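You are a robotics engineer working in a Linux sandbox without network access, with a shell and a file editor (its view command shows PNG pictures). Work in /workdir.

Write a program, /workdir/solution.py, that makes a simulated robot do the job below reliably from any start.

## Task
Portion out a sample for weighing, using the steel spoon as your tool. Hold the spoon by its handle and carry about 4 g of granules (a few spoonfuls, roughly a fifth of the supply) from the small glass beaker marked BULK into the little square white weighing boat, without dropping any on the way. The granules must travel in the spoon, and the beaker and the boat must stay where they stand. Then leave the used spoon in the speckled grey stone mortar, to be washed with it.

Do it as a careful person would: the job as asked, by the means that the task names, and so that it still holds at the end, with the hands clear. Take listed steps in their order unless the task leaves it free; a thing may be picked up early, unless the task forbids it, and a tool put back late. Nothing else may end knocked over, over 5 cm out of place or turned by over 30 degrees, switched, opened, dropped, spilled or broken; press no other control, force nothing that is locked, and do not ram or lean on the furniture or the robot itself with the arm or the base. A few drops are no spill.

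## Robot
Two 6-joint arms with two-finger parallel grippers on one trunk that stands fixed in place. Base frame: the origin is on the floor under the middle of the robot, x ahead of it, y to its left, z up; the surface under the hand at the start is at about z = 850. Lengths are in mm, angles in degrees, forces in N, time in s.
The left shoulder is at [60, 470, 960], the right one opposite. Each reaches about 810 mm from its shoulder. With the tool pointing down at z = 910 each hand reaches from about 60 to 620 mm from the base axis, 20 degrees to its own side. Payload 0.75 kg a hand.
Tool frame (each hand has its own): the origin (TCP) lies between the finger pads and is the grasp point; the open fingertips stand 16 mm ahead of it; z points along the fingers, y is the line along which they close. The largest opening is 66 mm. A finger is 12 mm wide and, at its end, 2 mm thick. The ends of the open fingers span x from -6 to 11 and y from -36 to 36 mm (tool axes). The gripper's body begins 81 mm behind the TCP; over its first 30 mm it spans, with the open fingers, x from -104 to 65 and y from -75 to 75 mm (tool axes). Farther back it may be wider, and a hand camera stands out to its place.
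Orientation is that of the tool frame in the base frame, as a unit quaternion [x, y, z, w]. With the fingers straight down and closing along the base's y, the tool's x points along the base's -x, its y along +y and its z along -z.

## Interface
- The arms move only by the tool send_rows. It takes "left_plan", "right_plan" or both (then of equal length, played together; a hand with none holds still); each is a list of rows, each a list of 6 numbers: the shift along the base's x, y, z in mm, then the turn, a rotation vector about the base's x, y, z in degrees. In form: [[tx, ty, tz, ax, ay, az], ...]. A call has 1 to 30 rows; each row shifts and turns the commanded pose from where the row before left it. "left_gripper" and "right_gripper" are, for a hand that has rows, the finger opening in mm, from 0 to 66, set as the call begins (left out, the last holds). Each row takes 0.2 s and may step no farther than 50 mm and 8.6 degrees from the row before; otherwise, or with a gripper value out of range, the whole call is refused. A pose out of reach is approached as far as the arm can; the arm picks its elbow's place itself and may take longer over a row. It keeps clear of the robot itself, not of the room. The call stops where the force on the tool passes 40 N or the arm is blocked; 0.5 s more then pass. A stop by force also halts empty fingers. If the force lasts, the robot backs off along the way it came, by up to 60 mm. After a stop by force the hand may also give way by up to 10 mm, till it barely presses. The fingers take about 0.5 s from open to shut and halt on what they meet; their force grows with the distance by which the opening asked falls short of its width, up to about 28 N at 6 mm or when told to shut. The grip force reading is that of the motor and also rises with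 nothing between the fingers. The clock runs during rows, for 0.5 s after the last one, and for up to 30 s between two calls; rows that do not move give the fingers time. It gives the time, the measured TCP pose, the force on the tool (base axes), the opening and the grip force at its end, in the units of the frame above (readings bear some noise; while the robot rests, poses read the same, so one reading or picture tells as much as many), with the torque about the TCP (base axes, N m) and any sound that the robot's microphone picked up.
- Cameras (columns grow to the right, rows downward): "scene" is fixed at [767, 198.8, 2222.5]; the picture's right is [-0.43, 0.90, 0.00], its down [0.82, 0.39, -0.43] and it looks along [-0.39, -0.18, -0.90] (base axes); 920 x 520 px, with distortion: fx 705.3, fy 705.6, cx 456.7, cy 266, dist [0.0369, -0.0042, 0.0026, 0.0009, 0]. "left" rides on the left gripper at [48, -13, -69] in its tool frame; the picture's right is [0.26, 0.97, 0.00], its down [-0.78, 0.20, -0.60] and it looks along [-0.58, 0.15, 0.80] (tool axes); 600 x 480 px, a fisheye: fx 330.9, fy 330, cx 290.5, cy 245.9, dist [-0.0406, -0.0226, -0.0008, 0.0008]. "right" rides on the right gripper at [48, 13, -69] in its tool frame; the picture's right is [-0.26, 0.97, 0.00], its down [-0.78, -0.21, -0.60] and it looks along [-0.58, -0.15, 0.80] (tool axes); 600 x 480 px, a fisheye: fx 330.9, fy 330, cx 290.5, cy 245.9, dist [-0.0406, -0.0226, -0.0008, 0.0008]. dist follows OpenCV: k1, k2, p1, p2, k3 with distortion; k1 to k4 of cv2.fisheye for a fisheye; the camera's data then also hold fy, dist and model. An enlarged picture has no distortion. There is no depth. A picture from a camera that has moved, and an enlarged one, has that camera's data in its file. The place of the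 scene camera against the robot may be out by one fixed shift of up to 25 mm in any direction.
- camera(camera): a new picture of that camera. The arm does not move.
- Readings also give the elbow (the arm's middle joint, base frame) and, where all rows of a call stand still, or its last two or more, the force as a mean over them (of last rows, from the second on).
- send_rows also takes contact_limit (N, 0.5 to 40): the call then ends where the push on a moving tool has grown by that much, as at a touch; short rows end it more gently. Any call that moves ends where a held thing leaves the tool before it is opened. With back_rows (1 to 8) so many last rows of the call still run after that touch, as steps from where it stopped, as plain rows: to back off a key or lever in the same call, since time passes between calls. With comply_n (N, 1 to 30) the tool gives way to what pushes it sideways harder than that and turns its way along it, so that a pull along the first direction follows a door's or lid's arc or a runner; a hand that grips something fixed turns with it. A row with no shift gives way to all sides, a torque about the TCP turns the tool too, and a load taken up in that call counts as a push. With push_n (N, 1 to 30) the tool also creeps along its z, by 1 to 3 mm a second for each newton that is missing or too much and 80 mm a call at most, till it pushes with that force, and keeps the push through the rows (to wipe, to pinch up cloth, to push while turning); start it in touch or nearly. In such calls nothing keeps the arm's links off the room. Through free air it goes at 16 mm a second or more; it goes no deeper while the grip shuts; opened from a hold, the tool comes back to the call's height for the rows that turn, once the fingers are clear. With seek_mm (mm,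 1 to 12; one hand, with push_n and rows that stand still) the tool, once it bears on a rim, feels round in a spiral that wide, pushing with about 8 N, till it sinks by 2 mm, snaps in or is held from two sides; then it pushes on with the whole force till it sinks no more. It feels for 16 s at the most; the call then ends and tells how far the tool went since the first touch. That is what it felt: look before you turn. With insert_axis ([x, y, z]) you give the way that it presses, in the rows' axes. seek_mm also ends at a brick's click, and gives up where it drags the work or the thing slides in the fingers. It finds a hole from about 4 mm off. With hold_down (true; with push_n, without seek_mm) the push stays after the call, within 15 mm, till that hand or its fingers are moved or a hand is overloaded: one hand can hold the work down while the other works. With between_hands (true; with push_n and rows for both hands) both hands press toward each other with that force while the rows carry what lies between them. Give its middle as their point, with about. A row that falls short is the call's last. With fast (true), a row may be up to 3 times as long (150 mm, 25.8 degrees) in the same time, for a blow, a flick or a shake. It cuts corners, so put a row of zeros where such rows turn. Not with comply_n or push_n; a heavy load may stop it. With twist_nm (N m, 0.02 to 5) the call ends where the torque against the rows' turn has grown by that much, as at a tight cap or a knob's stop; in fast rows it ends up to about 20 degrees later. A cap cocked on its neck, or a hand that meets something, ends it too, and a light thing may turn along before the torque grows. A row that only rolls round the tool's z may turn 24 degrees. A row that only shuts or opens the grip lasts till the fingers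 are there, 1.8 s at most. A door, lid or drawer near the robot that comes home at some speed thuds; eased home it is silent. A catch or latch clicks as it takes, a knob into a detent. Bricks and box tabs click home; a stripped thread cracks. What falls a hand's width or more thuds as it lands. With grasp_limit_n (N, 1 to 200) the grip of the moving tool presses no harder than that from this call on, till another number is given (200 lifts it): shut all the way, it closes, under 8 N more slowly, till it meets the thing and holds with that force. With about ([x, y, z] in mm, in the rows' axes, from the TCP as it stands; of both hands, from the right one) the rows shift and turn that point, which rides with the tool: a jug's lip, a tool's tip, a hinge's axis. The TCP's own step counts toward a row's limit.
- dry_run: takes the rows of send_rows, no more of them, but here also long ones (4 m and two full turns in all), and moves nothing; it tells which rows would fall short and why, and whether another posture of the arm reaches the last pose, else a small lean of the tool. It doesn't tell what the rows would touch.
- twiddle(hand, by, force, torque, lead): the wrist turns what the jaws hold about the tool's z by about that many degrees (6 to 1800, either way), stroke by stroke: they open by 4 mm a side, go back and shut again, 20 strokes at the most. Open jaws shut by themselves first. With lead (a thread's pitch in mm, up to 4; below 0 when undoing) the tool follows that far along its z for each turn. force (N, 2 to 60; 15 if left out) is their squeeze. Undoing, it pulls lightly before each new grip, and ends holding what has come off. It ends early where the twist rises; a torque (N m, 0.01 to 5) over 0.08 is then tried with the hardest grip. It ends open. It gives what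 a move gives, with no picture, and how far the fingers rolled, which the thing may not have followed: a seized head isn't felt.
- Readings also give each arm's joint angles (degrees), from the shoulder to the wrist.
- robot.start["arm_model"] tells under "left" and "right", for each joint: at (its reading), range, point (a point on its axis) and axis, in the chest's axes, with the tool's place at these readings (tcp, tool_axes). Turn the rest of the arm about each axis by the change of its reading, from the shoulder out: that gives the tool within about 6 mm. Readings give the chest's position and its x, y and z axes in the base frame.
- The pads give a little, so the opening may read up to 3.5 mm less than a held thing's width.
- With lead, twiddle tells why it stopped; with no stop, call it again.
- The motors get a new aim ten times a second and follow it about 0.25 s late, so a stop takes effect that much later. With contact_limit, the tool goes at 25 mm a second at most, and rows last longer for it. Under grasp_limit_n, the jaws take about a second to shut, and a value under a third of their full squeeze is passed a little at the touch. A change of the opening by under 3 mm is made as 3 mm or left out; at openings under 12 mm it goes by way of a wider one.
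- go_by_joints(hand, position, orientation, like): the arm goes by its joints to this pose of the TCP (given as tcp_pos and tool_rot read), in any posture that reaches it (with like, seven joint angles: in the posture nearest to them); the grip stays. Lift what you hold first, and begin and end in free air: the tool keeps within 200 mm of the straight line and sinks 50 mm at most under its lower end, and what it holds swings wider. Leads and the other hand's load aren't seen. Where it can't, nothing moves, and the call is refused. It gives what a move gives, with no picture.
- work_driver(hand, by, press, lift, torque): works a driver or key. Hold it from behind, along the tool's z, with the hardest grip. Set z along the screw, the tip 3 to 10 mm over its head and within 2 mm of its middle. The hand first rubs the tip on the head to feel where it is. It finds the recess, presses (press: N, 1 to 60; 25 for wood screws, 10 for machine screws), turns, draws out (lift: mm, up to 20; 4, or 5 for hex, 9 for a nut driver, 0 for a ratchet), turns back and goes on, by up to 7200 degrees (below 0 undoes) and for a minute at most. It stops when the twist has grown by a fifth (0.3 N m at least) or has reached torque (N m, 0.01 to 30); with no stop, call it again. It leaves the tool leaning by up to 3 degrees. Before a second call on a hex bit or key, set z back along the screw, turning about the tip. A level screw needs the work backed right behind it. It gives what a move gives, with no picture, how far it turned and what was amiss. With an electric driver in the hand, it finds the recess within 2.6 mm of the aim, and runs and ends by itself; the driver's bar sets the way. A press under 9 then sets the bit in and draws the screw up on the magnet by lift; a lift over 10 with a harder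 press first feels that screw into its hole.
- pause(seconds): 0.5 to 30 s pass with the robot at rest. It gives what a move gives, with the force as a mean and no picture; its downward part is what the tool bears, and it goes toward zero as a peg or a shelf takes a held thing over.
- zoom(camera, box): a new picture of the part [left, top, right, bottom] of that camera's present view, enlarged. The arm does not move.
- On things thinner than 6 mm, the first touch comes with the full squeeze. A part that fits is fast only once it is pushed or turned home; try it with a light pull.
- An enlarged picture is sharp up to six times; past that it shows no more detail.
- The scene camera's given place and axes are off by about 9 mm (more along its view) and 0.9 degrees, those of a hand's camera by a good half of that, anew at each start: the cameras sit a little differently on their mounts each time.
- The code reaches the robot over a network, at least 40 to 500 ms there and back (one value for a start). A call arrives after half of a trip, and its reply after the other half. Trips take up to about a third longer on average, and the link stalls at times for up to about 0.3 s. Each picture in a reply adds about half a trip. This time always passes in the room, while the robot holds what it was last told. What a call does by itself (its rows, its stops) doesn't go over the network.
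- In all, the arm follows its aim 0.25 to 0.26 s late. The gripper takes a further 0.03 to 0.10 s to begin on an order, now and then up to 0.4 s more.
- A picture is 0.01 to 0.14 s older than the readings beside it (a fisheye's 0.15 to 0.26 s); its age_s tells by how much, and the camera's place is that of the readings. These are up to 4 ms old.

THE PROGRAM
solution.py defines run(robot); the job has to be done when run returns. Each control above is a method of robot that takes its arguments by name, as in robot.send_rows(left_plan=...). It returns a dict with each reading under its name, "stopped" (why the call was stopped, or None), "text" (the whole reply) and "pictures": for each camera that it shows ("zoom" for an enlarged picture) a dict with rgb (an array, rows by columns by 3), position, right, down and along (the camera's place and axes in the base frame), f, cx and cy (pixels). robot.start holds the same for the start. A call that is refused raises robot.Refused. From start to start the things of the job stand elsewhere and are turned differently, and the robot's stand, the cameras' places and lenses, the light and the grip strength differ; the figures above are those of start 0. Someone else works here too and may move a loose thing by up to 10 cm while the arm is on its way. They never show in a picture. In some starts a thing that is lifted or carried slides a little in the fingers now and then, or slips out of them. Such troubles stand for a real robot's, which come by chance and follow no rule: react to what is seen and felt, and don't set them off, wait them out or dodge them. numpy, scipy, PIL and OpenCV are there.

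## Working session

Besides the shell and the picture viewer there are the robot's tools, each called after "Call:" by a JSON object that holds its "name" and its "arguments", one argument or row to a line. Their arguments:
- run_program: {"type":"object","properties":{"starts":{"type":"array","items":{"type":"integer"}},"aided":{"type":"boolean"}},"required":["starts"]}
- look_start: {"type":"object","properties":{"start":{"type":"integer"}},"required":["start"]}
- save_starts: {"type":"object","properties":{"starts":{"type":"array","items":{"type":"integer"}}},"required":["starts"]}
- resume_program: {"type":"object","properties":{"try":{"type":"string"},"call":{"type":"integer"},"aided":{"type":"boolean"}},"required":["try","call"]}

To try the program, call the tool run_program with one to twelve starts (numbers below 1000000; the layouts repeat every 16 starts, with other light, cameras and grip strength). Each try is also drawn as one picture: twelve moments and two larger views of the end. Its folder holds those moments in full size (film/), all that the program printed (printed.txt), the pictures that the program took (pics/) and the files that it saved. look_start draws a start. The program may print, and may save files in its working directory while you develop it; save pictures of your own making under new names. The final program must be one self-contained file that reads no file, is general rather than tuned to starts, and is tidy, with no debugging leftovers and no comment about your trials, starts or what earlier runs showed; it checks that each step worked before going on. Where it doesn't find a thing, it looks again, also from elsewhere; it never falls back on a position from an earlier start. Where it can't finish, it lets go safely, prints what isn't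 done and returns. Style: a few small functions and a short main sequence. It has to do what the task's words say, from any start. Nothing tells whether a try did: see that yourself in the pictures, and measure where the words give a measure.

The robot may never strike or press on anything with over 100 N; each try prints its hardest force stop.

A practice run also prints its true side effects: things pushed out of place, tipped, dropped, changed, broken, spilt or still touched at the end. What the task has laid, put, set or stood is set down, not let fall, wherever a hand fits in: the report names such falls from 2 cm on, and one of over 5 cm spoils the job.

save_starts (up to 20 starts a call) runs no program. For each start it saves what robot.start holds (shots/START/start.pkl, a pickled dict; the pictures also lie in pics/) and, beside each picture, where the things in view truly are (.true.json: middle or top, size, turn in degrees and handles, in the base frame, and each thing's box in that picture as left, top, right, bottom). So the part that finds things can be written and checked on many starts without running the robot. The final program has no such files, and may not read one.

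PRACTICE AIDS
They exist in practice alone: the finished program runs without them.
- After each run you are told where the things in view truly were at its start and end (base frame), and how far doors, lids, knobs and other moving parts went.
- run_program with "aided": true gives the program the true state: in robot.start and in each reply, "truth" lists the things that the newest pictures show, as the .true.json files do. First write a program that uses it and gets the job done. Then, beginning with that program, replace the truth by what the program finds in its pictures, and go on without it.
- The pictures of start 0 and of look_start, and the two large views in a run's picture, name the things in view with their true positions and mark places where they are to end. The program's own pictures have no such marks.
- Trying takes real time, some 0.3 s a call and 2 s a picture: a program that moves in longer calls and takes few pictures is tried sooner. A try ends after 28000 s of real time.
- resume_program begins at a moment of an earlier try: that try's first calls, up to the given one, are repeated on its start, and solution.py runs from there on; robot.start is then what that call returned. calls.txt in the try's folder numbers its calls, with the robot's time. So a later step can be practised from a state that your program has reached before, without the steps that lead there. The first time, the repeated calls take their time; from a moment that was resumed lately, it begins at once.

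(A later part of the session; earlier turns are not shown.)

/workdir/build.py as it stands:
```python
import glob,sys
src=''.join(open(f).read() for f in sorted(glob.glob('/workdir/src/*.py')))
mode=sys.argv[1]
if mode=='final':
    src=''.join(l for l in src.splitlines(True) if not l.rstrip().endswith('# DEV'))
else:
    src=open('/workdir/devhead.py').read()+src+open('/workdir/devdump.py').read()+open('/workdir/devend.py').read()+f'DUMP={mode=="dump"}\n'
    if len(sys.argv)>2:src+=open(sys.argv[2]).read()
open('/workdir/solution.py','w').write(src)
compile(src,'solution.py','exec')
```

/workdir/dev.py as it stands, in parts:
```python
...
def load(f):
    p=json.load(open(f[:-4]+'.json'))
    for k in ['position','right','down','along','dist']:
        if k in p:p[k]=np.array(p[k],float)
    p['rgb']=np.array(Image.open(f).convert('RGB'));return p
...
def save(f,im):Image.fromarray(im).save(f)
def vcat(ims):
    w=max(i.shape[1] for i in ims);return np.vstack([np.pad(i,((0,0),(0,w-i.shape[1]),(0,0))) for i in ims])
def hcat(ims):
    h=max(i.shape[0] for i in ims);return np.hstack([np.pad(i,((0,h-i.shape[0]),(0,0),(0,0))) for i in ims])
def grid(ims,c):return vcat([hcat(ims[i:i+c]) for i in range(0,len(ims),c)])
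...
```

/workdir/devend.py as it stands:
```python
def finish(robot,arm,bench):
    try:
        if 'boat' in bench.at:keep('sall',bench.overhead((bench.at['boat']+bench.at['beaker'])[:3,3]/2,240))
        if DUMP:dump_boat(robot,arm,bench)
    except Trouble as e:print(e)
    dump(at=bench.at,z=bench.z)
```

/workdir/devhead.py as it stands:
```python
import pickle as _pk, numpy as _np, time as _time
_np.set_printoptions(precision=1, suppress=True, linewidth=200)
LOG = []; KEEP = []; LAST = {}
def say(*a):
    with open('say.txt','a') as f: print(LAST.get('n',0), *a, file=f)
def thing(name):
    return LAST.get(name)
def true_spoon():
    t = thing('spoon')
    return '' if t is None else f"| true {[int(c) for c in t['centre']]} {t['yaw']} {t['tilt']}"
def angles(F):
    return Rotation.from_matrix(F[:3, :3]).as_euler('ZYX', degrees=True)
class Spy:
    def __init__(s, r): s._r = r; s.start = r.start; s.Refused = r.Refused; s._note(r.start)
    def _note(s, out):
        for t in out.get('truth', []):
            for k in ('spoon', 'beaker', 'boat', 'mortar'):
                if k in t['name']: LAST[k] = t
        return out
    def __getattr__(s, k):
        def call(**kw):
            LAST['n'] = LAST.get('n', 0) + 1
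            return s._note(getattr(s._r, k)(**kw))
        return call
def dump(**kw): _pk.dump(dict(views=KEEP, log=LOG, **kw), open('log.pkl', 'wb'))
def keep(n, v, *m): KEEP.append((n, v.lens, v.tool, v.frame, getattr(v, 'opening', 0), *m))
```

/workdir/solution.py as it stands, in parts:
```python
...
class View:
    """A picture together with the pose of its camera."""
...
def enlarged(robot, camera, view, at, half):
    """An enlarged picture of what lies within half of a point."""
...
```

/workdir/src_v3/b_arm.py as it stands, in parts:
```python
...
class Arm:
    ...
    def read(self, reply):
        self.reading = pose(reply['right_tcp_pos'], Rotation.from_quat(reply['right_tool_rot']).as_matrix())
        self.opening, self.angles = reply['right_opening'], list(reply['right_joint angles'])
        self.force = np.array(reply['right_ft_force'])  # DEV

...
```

View /workdir/v/b.png

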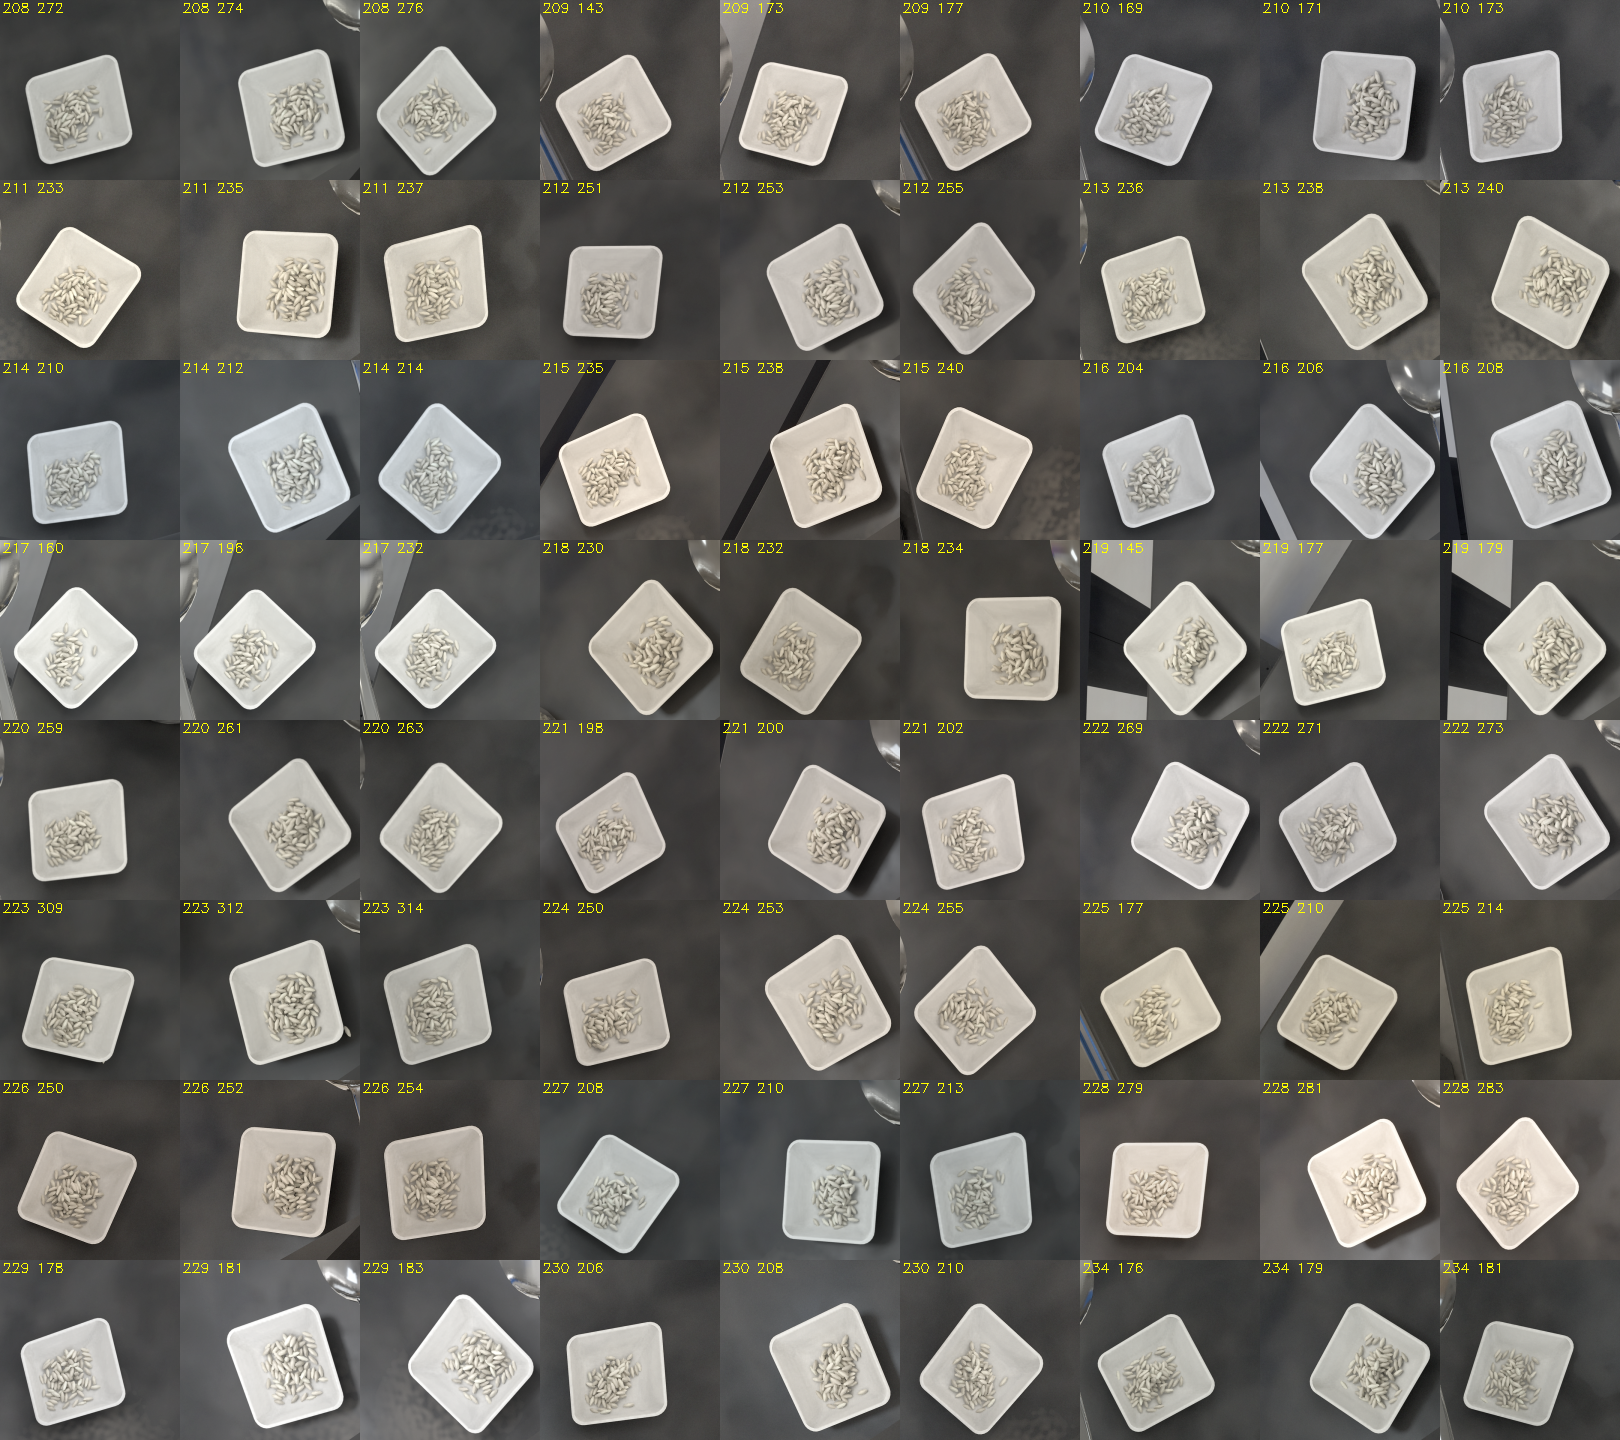

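View /workdir/v/a.png

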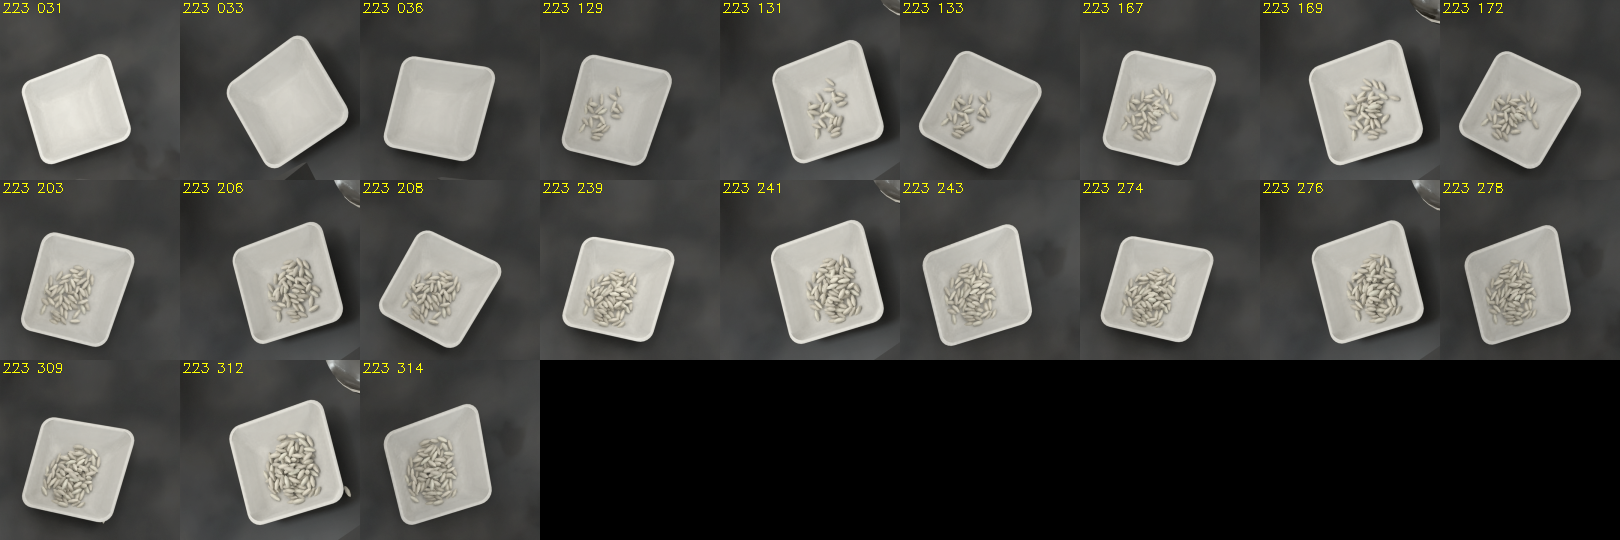

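```bash
cd /workdir && awk '$1>250 && $1<275' runs/080_start223/calls.txt | tr '\n' ';'; echo; grep -n -B3 -A4 go_by runs/080_start227/calls.txt | tail -9 | tr '\n' ';'; echo; tail -22 runs/080_start227/calls.txt | tr '\n' ';'; echo; ls runs/080_start223/pics/*.png | xargs -n1 basename | tail -16 | tr '\n' ' '; python - <<'E'
exec(open('dev.py').read())
F=sorted(glob.glob('runs/080_start223/pics/*.png'));F=[f for f in F if 290<int(os.path.basename(f)[:3])<313]
a=[cv2.putText(cv2.resize(load(f)['rgb'],(320,320),interpolation=cv2.INTER_AREA),os.path.basename(f),(2,14),0,.5,(255,255,0)) for f in F]
G=sorted(glob.glob('runs/080_start220/film/*.png'))
b=[cv2.putText(np.array(Image.open(f).convert('RGB').resize((400,250))),os.path.basename(f),(2,14),0,.5,(255,255,0)) for f in G[:8]]
save('v/a.png',vcat([hcat(a),grid(b,4)]))
E
```

```text
251 481.0 s send_rows;252 482.7 s send_rows;253 485.5 s send_rows;254 492.1 s send_rows;255 492.8 s send_rows;256 492.9 s zoom;257 499.5 s send_rows;258 501.1 s send_rows;259 501.1 s zoom;260 501.6 s zoom;261 504.3 s send_rows;262 505.7 s send_rows;263 512.3 s send_rows;264 514.5 s send_rows;265 517.8 s send_rows;266 523.8 s send_rows;267 525.8 s send_rows;268 525.8 s zoom;269 528.4 s send_rows;270 528.5 s zoom;271 530.9 s send_rows;272 530.9 s zoom;273 531.3 s zoom;274 534.3 s send_rows;
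--;43-43 87.6 s send_rows;44-44 88.7 s send_rows;45-45 89.7 s send_rows;46:46 90.8 s go_by_joints;47-47 92.6 s send_rows;48-48 94.2 s send_rows;49-49 96.0 s send_rows;50-50 96.3 s zoom;
171 404.8 s zoom;172 407.9 s send_rows;173 408.2 s zoom;174 411.8 s send_rows;175 412.2 s zoom;176 412.9 s zoom;177 416.3 s send_rows;178 416.6 s zoom;179 426.4 s send_rows;180 429.1 s send_rows;181 431.6 s send_rows;182 432.6 s send_rows;183 433.7 s send_rows;184 434.7 s send_rows;185 435.8 s send_rows;186 437.2 s send_rows;187 439.3 s send_rows;188 441.5 s send_rows;189 443.4 s send_rows;190 450.2 s send_rows;191 452.3 s send_rows;192 452.8 s zoom;
274_zoom.png 276_zoom.png 278_zoom.png 279_zoom.png 281_zoom.png 282_zoom.png 285_zoom.png 296_zoom.png 299_zoom.png 300_zoom.png 309_zoom.png 312_zoom.png 314_zoom.png 315_zoom.png 317_zoom.png 332_zoom.png 
```

View /workdir/v/a.png

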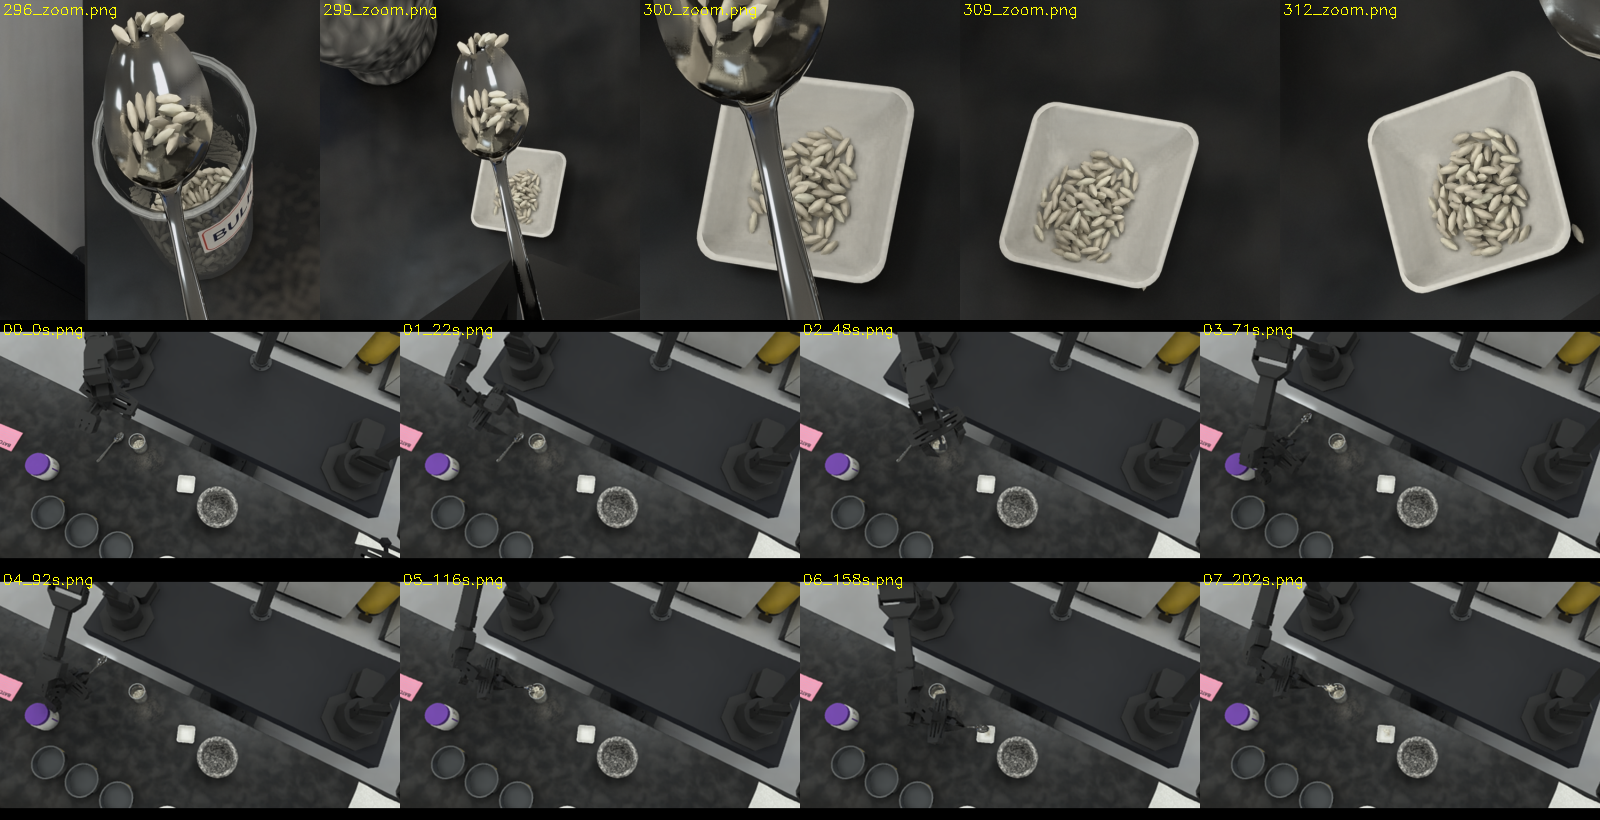

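```bash
cd /workdir && cp solution.py final_v4.py && cp -r src src_v4 && cat > exp16.py <<'E'
def run(robot):
    v=View(robot.camera(camera='scene')['pictures']['scene'])
    enlarged(robot,'scene',v,np.array([481.,36,850]),70)
    robot.zoom(camera='right',box=[130,20,470,360])
E
python build.py dev exp16.py
```

```text
(no output)
```

Call:
{"name": "resume_program", "arguments": {
  "try": "080_start223",
  "call": 262,
  "aided": true
}}

```text
start 223: the program ran to its end; ended at 506 s after 3 calls; force stops 0; side effects: scoop is still touched; picture: runs/081_start223/film.png
truly, at the start (base frame, mm): sampling spoon middle [351.0, -250.0, 857.0], turned -100.0 degrees; beaker middle [365.0, -127.0, 886.0], turned 75.0 degrees; weighing boat middle [481.0, 36.0, 858.0], turned 80.0 degrees; mortar middle [374.0, 175.0, 895.0], turned 99.0 degrees; granulate jar cap middle [598.0, -450.0, 927.0], turned -96.0 degrees
truly, at the end (base frame, mm): sampling spoon middle [498.0, -30.0, 890.0], turned 100.0 degrees; beaker middle [364.0, -124.0, 886.0], turned 75.0 degrees; weighing boat middle [481.0, 35.0, 858.0], turned 79.0 degrees; mortar middle [374.0, 175.0, 895.0], turned 99.0 degrees; prep bench fourth drawer middle [494.0, -210.0, 692.0], slid to 0.0 (shut 0.0, open 380.0); test sieve middle [778.0, -20.0, 867.0], turned -90.0 degrees; test sieve middle [778.0, -150.0, 867.0], turned -90.0 degrees; funnel middle [778.0, 150.0, 912.0], turned -90.0 degrees; bench towel middle [421.0, 748.0, 851.0], its own corners [[300.0, 899.0, 852.0], [308.0, 601.0, 852.0], [532.0, 602.0, 851.0], [523.0, 899.0, 851.0]], 100% lying open; prep bench third top drawer middle [494.0, 230.0, 691.0], slid to 0.0 (shut 0.0, open 380.0); test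 sieve middle [778.0, -280.0, 867.0], turned -90.0 degrees; granulate jar cap middle [598.0, -450.0, 927.0], turned -96.0 degrees; blister pouch middle [628.0, 570.0, 854.0], turned -96.0 degrees; blister pouch middle [628.0, 680.0, 854.0], turned -91.0 degrees
truly, parts that move: prep bench fourth drawer slides from 0 (shut) to 380 (open) mm: 0 at the start, 0 to 0 on the way, 0 at the end; prep bench third top drawer slides from 0 (shut) to 380 (open) mm: 0 at the start, 0 to 0 on the way, 0 at the end; prep bench fifth drawer slides from 0 (shut) to 380 (open) mm: 0 at the start, 0 to 0 on the way, 0 at the end
```

Call:
{"name": "resume_program", "arguments": {
  "try": "080_start223",
  "call": 263,
  "aided": true
}}

```text
start 223: the program ran to its end; ended at 513 s after 3 calls; force stops 0; side effects: scoop is still touched; picture: runs/082_start223/film.png
truly, at the start (base frame, mm): sampling spoon middle [351.0, -250.0, 857.0], turned -100.0 degrees; beaker middle [365.0, -127.0, 886.0], turned 75.0 degrees; weighing boat middle [481.0, 36.0, 858.0], turned 80.0 degrees; mortar middle [374.0, 175.0, 895.0], turned 99.0 degrees; granulate jar cap middle [598.0, -450.0, 927.0], turned -96.0 degrees
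truly, at the end (base frame, mm): sampling spoon middle [491.0, 13.0, 928.0], turned 105.0 degrees; beaker middle [364.0, -124.0, 886.0], turned 75.0 degrees; weighing boat middle [481.0, 34.0, 858.0], turned 78.0 degrees; mortar middle [374.0, 175.0, 895.0], turned 99.0 degrees; test sieve middle [778.0, -20.0, 867.0], turned -90.0 degrees; funnel middle [778.0, 150.0, 912.0], turned -90.0 degrees; bench towel middle [421.0, 748.0, 851.0], its own corners [[300.0, 899.0, 852.0], [308.0, 601.0, 852.0], [532.0, 602.0, 851.0], [523.0, 899.0, 851.0]], 100% lying open; blister pouch middle [628.0, 570.0, 854.0], turned -96.0 degrees; blister pouch middle [628.0, 680.0, 854.0], turned -91.0 degrees
```

Call:
{"name": "resume_program", "arguments": {
  "try": "080_start223",
  "call": 264,
  "aided": true
}}

```text
start 223: the program ran to its end; ended at 515 s after 3 calls; force stops 0; side effects: scoop is still touched; picture: runs/083_start223/film.png
truly, at the start (base frame, mm): sampling spoon middle [351.0, -250.0, 857.0], turned -100.0 degrees; beaker middle [365.0, -127.0, 886.0], turned 75.0 degrees; weighing boat middle [481.0, 36.0, 858.0], turned 80.0 degrees; mortar middle [374.0, 175.0, 895.0], turned 99.0 degrees; granulate jar cap middle [598.0, -450.0, 927.0], turned -96.0 degrees
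truly, at the end (base frame, mm): sampling spoon middle [488.0, 25.0, 932.0], turned 102.0 degrees; beaker middle [364.0, -124.0, 886.0], turned 75.0 degrees; weighing boat middle [481.0, 34.0, 858.0], turned 78.0 degrees; mortar middle [374.0, 175.0, 895.0], turned 99.0 degrees; test sieve middle [778.0, -20.0, 867.0], turned -90.0 degrees; funnel middle [778.0, 150.0, 912.0], turned -90.0 degrees; bench towel middle [421.0, 748.0, 851.0], its own corners [[300.0, 899.0, 852.0], [308.0, 601.0, 852.0], [532.0, 602.0, 851.0], [523.0, 899.0, 851.0]], 100% lying open; test sieve middle [778.0, -150.0, 867.0], turned -90.0 degrees; blister pouch middle [628.0, 570.0, 854.0], turned -96.0 degrees; test sieve middle [778.0, -280.0, 867.0], turned -90.0 degrees; blister pouch middle [628.0, 680.0, 854.0], turned -91.0 degrees
```

```bash
cd /workdir && cp final_v4.py solution.py && python build.py final && cmp solution.py final_v4.py && echo same && wc solution.py && ls runs | tail -8 && cat t24.py
```

```text
same
 1184  7129 54844 solution.py
080_start227
080_start228
080_start229
080_start230
080_start234
081_start223
082_start223
083_start223
exec(open('dev.py').read())
top=[];bot=[]
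for n in sys.argv[1:]:
    r=glob.glob(f'runs/{n}_*')[0];Z=sorted(glob.glob(r+'/pics/*zoom.png'))[-2:]
    v=View(load(Z[0]));top.append(np.ascontiguousarray(v.from_above(np.array([310.,-40,850]),110,.5,v.rgb)[0].transpose(1,0,2)))
    bot.append(cv2.resize(load(Z[1])['rgb'],(440,440),interpolation=cv2.INTER_AREA))
save('v/a.png',vcat([hcat(top),hcat(bot)]))
```

```bash
cd /workdir && cat src/a_geom.py src/b_arm.py src/c_vision.py
```

```text
from itertools import product

import cv2
import numpy as np
from scipy.ndimage import gaussian_filter, gaussian_filter1d
from scipy.optimize import least_squares
from scipy.spatial import cKDTree
from scipy.spatial.transform import Rotation

TABLE = 850.0
UP = np.array([0.0, 0.0, 1.0])
BEAKER_HEIGHT, BEAKER_RIM = 72.5, 26.9
BOAT_HEIGHT, BOAT_HALF = 16.0, 30.4
MORTAR_HEIGHT, MORTAR_RADIUS = 90.0, 64.7

# The spoon in its own frame: origin at the tip, x from the handle to the tip, z up when it lies flat.
SPOON_X = np.array([-140, -138.7, -136.8, -133.8, -126, -116, -106, -96, -87, -77, -67, -57, -50, -47, -44.3,
                    -40.3, -35.4, -30.5, -24.6, -17.7, -12.8, -7.9, -3.9, -1, 0])
SPOON_HALF = np.array([0, 2.7, 4.1, 4.7, 4.6, 4.2, 3.8, 3.3, 2.9, 2.4, 2.1, 2.1, 2.5, 3.7, 7.2,
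                       10.5, 12.8, 14, 14.4, 13.7, 12.3, 9.8, 6.9, 3, 0])
SPOON_EDGE = np.array([-7.1, -7.2, -7.3, -7.5, -8, -7.4, -5.5, -3.7, -2.1, -0.3, 1.5, 3, 2.9, 2.2, 1.3,
                       0.5, 0, 0, 0, 0, 0, 0, 0, 0, 0])
SPOON_DEPTH = 9.3


class Trouble(Exception):
    """A step did not work."""


def turn(vector):
    return Rotation.from_rotvec(vector, degrees=True).as_matrix()


def turn_of(matrix):
    return Rotation.from_matrix(matrix).as_rotvec(degrees=True)


def rx(a):
    c, s = np.cos(np.radians(a)), np.sin(np.radians(a))
    return np.array([[1, 0, 0], [0, c, -s], [0, s, c]])


def ry(a):
    c, s = np.cos(np.radians(a)), np.sin(np.radians(a))
    return np.array([[c, 0, s], [0, 1, 0], [-s, 0, c]])


def rz(a):
    c, s = np.cos(np.radians(a)), np.sin(np.radians(a))
    return np.array([[c, -s, 0], [s, c, 0], [0, 0, 1]])


def pose(position, axes=np.eye(3)):
    matrix = np.eye(4)
    matrix[:3, :3], matrix[:3, 3] = axes, position
    return matrix


def apply(frame, points):
    return np.asarray(points, float) @ frame[:3, :3].T + frame[:3, 3]


def nudge(step):
    return pose(step[:3], turn(step[3:]))


def azimuth(vector):
    return np.degrees(np.arctan2(vector[1], vector[0]))


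inv, norm = np.linalg.inv, np.linalg.norm


SHOULDER = np.array([60.0, -470.0, 960.0])
UPPER_ARM, FOREARM, HAND = np.array([59.55, 0, 300]), 300.0, 199.7
JOINT_LOW, JOINT_HIGH = np.array([-60, -60, 28, -165, 12, -168]), np.array([120, 66, 160, 165, 121, 168])
EASY_ELBOW = 42    # with the elbow straighter than this, the joints' friction may read as a force that stops the arm
SAG = np.array([0, 0.16, 0.12, 0.5, 0.3, 0])               # degrees a joint gives for each N m of gravity
FRICTION = np.array([0.15, 0.5, 0.42, 0.2, 0.25, 0.15])    # degrees a joint trails its command
DRAG = np.array([0, 0.08, 0, 0, 0, 0])                     # and so many more for each N m


def forward(q):
    upper = rz(q[0]) @ ry(q[1])
    fore = upper @ ry(q[2])
    axes = fore @ rz(q[3]) @ ry(q[4]) @ rz(q[5])
    return pose(SHOULDER + upper @ UPPER_ARM + fore[:, 2] * FOREARM + axes[:, 2] * HAND, axes)


def inverse(tool, least_elbow=0):
    """The right arm's joint angles for a tool pose; stretched toward it where it is out of reach."""
    wrist = tool[:3, 3] - tool[:3, 2] * HAND - SHOULDER
    upper, crook = norm(UPPER_ARM), np.degrees(np.arctan2(UPPER_ARM[0], UPPER_ARM[2]))
    bend = np.arccos(np.clip((wrist @ wrist - upper**2 - FOREARM**2) / (2 * upper * FOREARM), -1, 1))
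    bend = max(bend, np.radians(least_elbow - crook))
    lean = np.arctan2(norm(wrist[:2]), wrist[2]) - np.arctan2(FOREARM * np.sin(bend), upper + FOREARM * np.cos(bend))
    m = (rz(azimuth(wrist)) @ ry(np.degrees(lean + bend))).T @ tool[:3, :3]
    return np.array([azimuth(wrist), np.degrees(lean) - crook, np.degrees(bend) + crook, azimuth(m[:, 2]),
                     np.degrees(np.arccos(np.clip(m[2, 2], -1, 1))), azimuth([-m[2, 0], m[2, 1]])])


def gravity_torque(q):
    upper = rz(q[0]) @ ry(q[1])
    fore = upper @ ry(q[2])
    roll = fore @ rz(q[3])
    hand = 72 * (roll @ ry(q[4]))[:, 2]
    lower = hand + 1.35 * FOREARM * fore[:, 2]
    levers = [hand, lower + 2.2 * upper @ UPPER_ARM, lower, hand, hand, hand]
    axes = [UP, upper[:, 1], upper[:, 1], fore[:, 2], roll[:, 1], UP]
    return 9.81e-3 * np.einsum('ij,ij->i', np.cross(UP, levers), axes)


def pointing(heading, pitch):
    """Tool axes with the fingers pitch degrees below level and the camera's side toward heading."""
    return rz(heading) @ ry(pitch + 90) @ rz(180)


def between(start, end, mm, degrees):
    """Even steps from one pose to another, the first left out."""
    shift, twist = end[:3, 3] - start[:3, 3], turn_of(end[:3, :3] @ start[:3, :3].T)
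    count = int(max(norm(shift) / mm, norm(twist) / degrees)) + 1
    return [pose(start[:3, 3] + shift * k, turn(twist * k) @ start[:3, :3]) for k in np.arange(1, count + 1) / count]


def by_joints(start, end, degrees=5):
    return list(np.linspace(start, end, int(np.abs(end - start).max() / degrees) + 2)[1:])


class Arm:
    """The right arm, with its joints' zero errors, sag and friction made up for."""

    def __init__(self, robot):
        self.robot, self.zero, self.heading = robot, np.zeros(6), np.zeros(6)
        self.trim, self.friction, self.hold, self.stopped = np.zeros(6), FRICTION.copy(), None, None
        self.read(robot.start)
        self.command, self.goal = self.reading, self.q
        self.camera = View(robot.start['pictures']['right'])
        self.given_mount = self.mount = inv(self.reading) @ self.camera.given

    def read(self, reply):
        self.reading = pose(reply['right_tcp_pos'], Rotation.from_quat(reply['right_tool_rot']).as_matrix())
        self.opening, self.angles = reply['right_opening'], list(reply['right_joint angles'])
        self.force = np.array(reply['right_ft_force'])  # DEV

    @property
    def q(self):
        return inverse(self.reading) + self.zero

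    @property
    def tool(self):
        return forward(self.q)

    def reset(self, hand, tool, **posture):
        """Sends a hand to a known commanded pose."""
        position, orientation = tool[:3, 3].tolist(), Rotation.from_matrix(tool[:3, :3]).as_quat().tolist()
        try:
            self.read(self.robot.go_by_joints(hand=hand, position=position, orientation=orientation, **posture))
        except self.robot.Refused as refusal:
            raise Trouble(str(refusal))
        if hand == 'right':
            self.command, self.goal = tool, self.q

    def stay(self):
        """Makes the present pose the goal, after a move that ended elsewhere."""
        self.heading = np.zeros(6)
        self.command, self.goal = self.aim_for(self.q), self.q
        self.reset('right', self.command, like=self.angles)

    def aim_for(self, q):
        load = gravity_torque(q)
        return forward(q - self.zero - SAG * load + self.trim + (self.friction + DRAG * np.abs(load)) * self.heading)

    def send(self, path, rest, grip):
        """Sends the rows for a list of joint angles, and notes why they were stopped if they were."""
        rows, here = [], self.q
        for q in path:
            moving = np.abs(q - here) > 0.06
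            self.heading, here = np.where(moving, np.sign(q - here), self.heading), np.where(moving, q, here)
            for step in between(self.command, self.aim_for(q), 49, 8.5):
                rows.append([*(step - self.command)[:3, 3], *turn_of(step[:3, :3] @ self.command[:3, :3].T)])
                self.command = step
        rows = np.array(rows + [[0] * 6] * rest, float).tolist()
        fingers, self.goal = {} if grip is None else {'right_gripper': grip}, path[-1]
        for first in range(0, len(rows), 30):
            reply = self.robot.send_rows(right_plan=rows[first:first + 30], **fingers)
            self.read(reply)
            self.stopped = reply['stopped']
            if self.stopped:
                say('STOP', self.q, self.stopped)  # DEV
                self.stay()
                say('stay', self.q)  # DEV
                return

    def play(self, path, rest=0, grip=None, touching=False):
        """Moves through a list of joint angles. Returns how far the tool rests from the last of them."""
        self.send(path, rest, grip)
        for degrees in (2, 1):
            if self.stopped and not touching and self.q[2] < EASY_ELBOW:
                left = [self.q] + path[norm(np.array(path) - self.q, axis=1).argmin():]
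                self.send([q for ends in zip(left, left[1:]) for q in by_joints(*ends, degrees)], rest, grip)
        if self.stopped and not touching:
            raise Trouble(self.stopped)
        miss = self.tool[:3, 3] - forward(path[-1])[:3, 3]
        if LOG is not None: LOG.append(dict(q=self.q, goal=self.goal, c=inverse(self.command) + self.zero, h=self.heading, touching=touching, miss=miss, f=self.force))  # DEV
        if norm(miss) > 20 and not self.stopped:
            self.stay()
            raise Trouble('the arm fell short of its goal')
        if not touching:
            error = np.clip(self.q - self.goal, -1, 1)
            self.trim -= 0.3 * error
            self.friction = np.clip(self.friction - 0.2 * error * self.heading, 0, 2 * FRICTION)
        return miss

    def line(self, tools, mm=20, degrees=6, **options):
        """Moves the tool in straight lines through the poses."""
        steps = [forward(self.goal)]
        for tool in tools:
            steps += between(steps[-1], tool, mm, degrees)
        return self.play([inverse(step) for step in steps[1:]], **options)

    def settle(self, tool, within=1.0):
        """Moves straight to a pose and corrects till the tool rests there."""
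        for _ in range(4):
            if norm(self.line([tool])) < within:
                break

    def grip(self, opening, rows=3):
        """Sets the fingers with the arm at rest and bearing on nothing."""
        for _ in range(3):
            self.heading = np.zeros(6)
            self.play([self.q], rest=rows, grip=opening, touching=True)
            if not self.stopped:
                break

    def look(self, at=None, half=None):
        """A picture from the hand's camera: the whole of it, or enlarged on what lies within half of a point."""
        if at is None:
            view = View(self.robot.camera(camera='right')['pictures']['right'])
        else:
            self.camera.frame = self.tool @ self.mount
            view = enlarged(self.robot, 'right', self.camera, at, half)
        view.angles, view.opening = inverse(view.given @ inv(self.given_mount)), self.opening
        view.tool = forward(view.angles + self.zero)
        view.frame = view.tool @ self.mount
        return view


class View:
    """A picture together with the pose of its camera."""

    def __init__(self, picture):
        self.lens, self.rgb, self.tool = picture, picture['rgb'], None
        self.grey = self.rgb.astype(np.float32).mean(2)
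        self.given = pose(picture['position'], np.column_stack([picture[k] for k in ('right', 'down', 'along')]))
        self.frame = self.given.copy()

    def project(self, points):
        x, y, z = np.moveaxis((np.asarray(points, float) - self.frame[:3, 3]) @ self.frame[:3, :3], -1, 0)
        model, k = self.lens.get('model'), self.lens.get('dist')
        if model == 'fisheye':
            r = np.hypot(x, y) + 1e-9
            t = np.arctan2(r, z)
            scale = t * (1 + k[0] * t**2 + k[1] * t**4 + k[2] * t**6 + k[3] * t**8) / r
            a, b = x * scale, y * scale
        else:
            a, b = x / np.maximum(z, 1), y / np.maximum(z, 1)
            if k is not None and len(k) == 5:
                r = a * a + b * b
                scale = 1 + k[0] * r + k[1] * r**2 + k[4] * r**3
                a, b = (a * scale + 2 * k[2] * a * b + k[3] * (r + 2 * a * a),
                        b * scale + 2 * k[3] * a * b + k[2] * (r + 2 * b * b))
        f = self.lens['f']
        return np.stack([f * a + self.lens['cx'], self.lens.get('fy', f) * b + self.lens['cy']], -1)

    def sees(self, points):
        """Which points lie in the picture and not behind a finger."""
        pixels = self.project(points)
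        seen = ((pixels >= 4) & (pixels < np.array(self.grey.shape[::-1]) - 4)).all(-1)
        if self.tool is not None:
            eye, ends = (apply(inv(self.tool), p) for p in (self.frame[:3, 3], points))
            for x in (-6, 9):
                part = (x - eye[0]) / (ends[:, 0] - eye[0] + 1e-9)
                crossing = eye + part[:, None] * (ends - eye)
                seen &= ~((part > 0) & (part < 0.9) & (crossing[:, 2] < 18 - max(x, 0))
                          & (np.abs(crossing[:, 1]) > self.opening / 2 + 2))
        return seen

    def sample(self, pixels, image=None):
        u, v = np.moveaxis(pixels.astype(np.float32), -1, 0)
        return cv2.remap(self.grey if image is None else image, u, v, cv2.INTER_LINEAR,
                         borderMode=cv2.BORDER_REPLICATE)

    def from_above(self, centre, half, step, image=None):
        """The picture laid on the level plane through centre, and the point under each of its pixels."""
        half = np.broadcast_to(half, 2)
        x, y = np.meshgrid(np.arange(-half[0], half[0], step), np.arange(-half[1], half[1], step))
        points = np.stack([x, y, 0 * x], -1) + centre
        image = self.grey if image is None else image
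        blur = 0.4 * step * self.lens['f'] / norm(centre - self.frame[:3, 3])
        if blur > 0.6:
            image = cv2.GaussianBlur(image, (0, 0), blur)
        return self.sample(self.project(points), image), points


def stencil(half, step):
    ticks = np.arange(-round(half / step), round(half / step) + 1) * step
    return np.meshgrid(ticks, ticks)


def disc(size):
    return cv2.getStructuringElement(cv2.MORPH_ELLIPSE, (size, size))


def best_match(image, points, templates, method=cv2.TM_CCOEFF_NORMED):
    """The score, the place and the key of the template that fits best."""
    found = []
    for key, template in templates.items():
        _, score, _, (u, v) = cv2.minMaxLoc(cv2.matchTemplate(image, template.astype(np.float32), method))
        found.append((score, points[v + len(template) // 2, u + len(template) // 2], key))
    return max(found, key=lambda match: match[0])


def slope_of(image):
    return np.hypot(cv2.Sobel(image, cv2.CV_32F, 1, 0), cv2.Sobel(image, cv2.CV_32F, 0, 1)) / 4


def contrast(image, size):
    """How much each pixel stands out from the ground round it; the borders of wide things don't count."""
    ground = cv2.medianBlur(np.clip(image, 0, 255).astype(np.uint8), size).astype(np.float32)
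    borders = cv2.dilate(slope_of(ground), disc(5))
    return np.clip((np.abs(image - ground) + slope_of(image) - 1.5 * borders) / (ground + 15), 0, 0.6)


def spot_beaker(view, centre, half):
    image, points = view.from_above(np.r_[centre[:2], TABLE + BEAKER_HEIGHT], np.add(half, 36), 0.8)
    image = cv2.GaussianBlur(image, (0, 0), 0.8)
    ridges = cv2.morphologyEx(image, cv2.MORPH_TOPHAT, disc(9))
    radius, rings = np.hypot(*stencil(35, 0.8)), {}
    for size in (0.9, 0.95, 1, 1.05, 1.1):
        off = np.abs(radius - BEAKER_RIM * size)
        ring, flanks = np.exp(-0.5 * (off / 1.2)**2), np.exp(-0.5 * (off - 4)**2)
        rings[size] = ring / ring.sum() - flanks / flanks.sum()
    score, place, size = best_match(np.minimum(ridges / (image + 10), 0.35), points, rings, cv2.TM_CCORR)
    return score / 0.04, pose(place), size


def spot_boat(view, centre, half):
    image, points = view.from_above(np.r_[centre[:2], TABLE + BOAT_HEIGHT], np.add(half, 46), 1.5)
    x, y = stencil(45, 1.5)
    squares = {}
    for yaw in range(0, 90, 6):
        (c, s), _ = rz(yaw)[:2, :2].T
        squares[yaw] = np.clip(BOAT_HALF - np.maximum(np.abs(x * c + y * s), np.abs(y * c - x * s)), -1, 1)
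    score, place, yaw = best_match(image, points, squares)
    return score / 0.7, pose(place, rz(yaw)), 1


def spot_mortar(view, centre, half):
    image, points = view.from_above(np.r_[centre[:2], TABLE + MORTAR_HEIGHT], np.add(half, 80), 2)
    speckle = cv2.GaussianBlur(contrast(image, 15), (0, 0), 1.2)
    shape = np.clip(MORTAR_RADIUS - np.hypot(*stencil(78, 2)), -2, 2)
    score, place, _ = best_match(speckle, points, {0: shape - shape.mean()}, cv2.TM_CCORR)
    return score / np.abs(shape).sum() / 0.05, pose(place), 1


def spot_spoon(view, centre, half):
    image, points = view.from_above(np.r_[centre[:2], TABLE + 7], np.add(half, 82), 1.5)
    x, y = stencil(80, 1.5)
    shapes = {}
    for yaw in range(0, 360, 4):
        (c, s), _ = rz(yaw)[:2, :2].T
        along, across = x * c + y * s - 70, np.abs(y * c - x * s)
        off = np.hypot(np.maximum(np.abs(along + 70) - 70, 0),
                       np.maximum(across - np.interp(along, SPOON_X, SPOON_HALF), 0))
        shape = np.zeros_like(x)
        for part in (along < -92, (along >= -92) & (along < -46), along >= -46):
            body, ground = part & (off < 0.7), part & (off > 3) & (off < 10)
            shape += body / body.sum() - 1.5 * ground / ground.sum()
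        shapes[yaw] = shape / 3
    seen = view.sees(points.reshape(-1, 3)).reshape(image.shape)
    score, place, yaw = best_match(contrast(image, 25) * seen, points, shapes, cv2.TM_CCORR)
    return score / 0.15, pose(place + rz(yaw) @ [70, 0, SPOON_DEPTH - 7], rz(yaw)), 1
```

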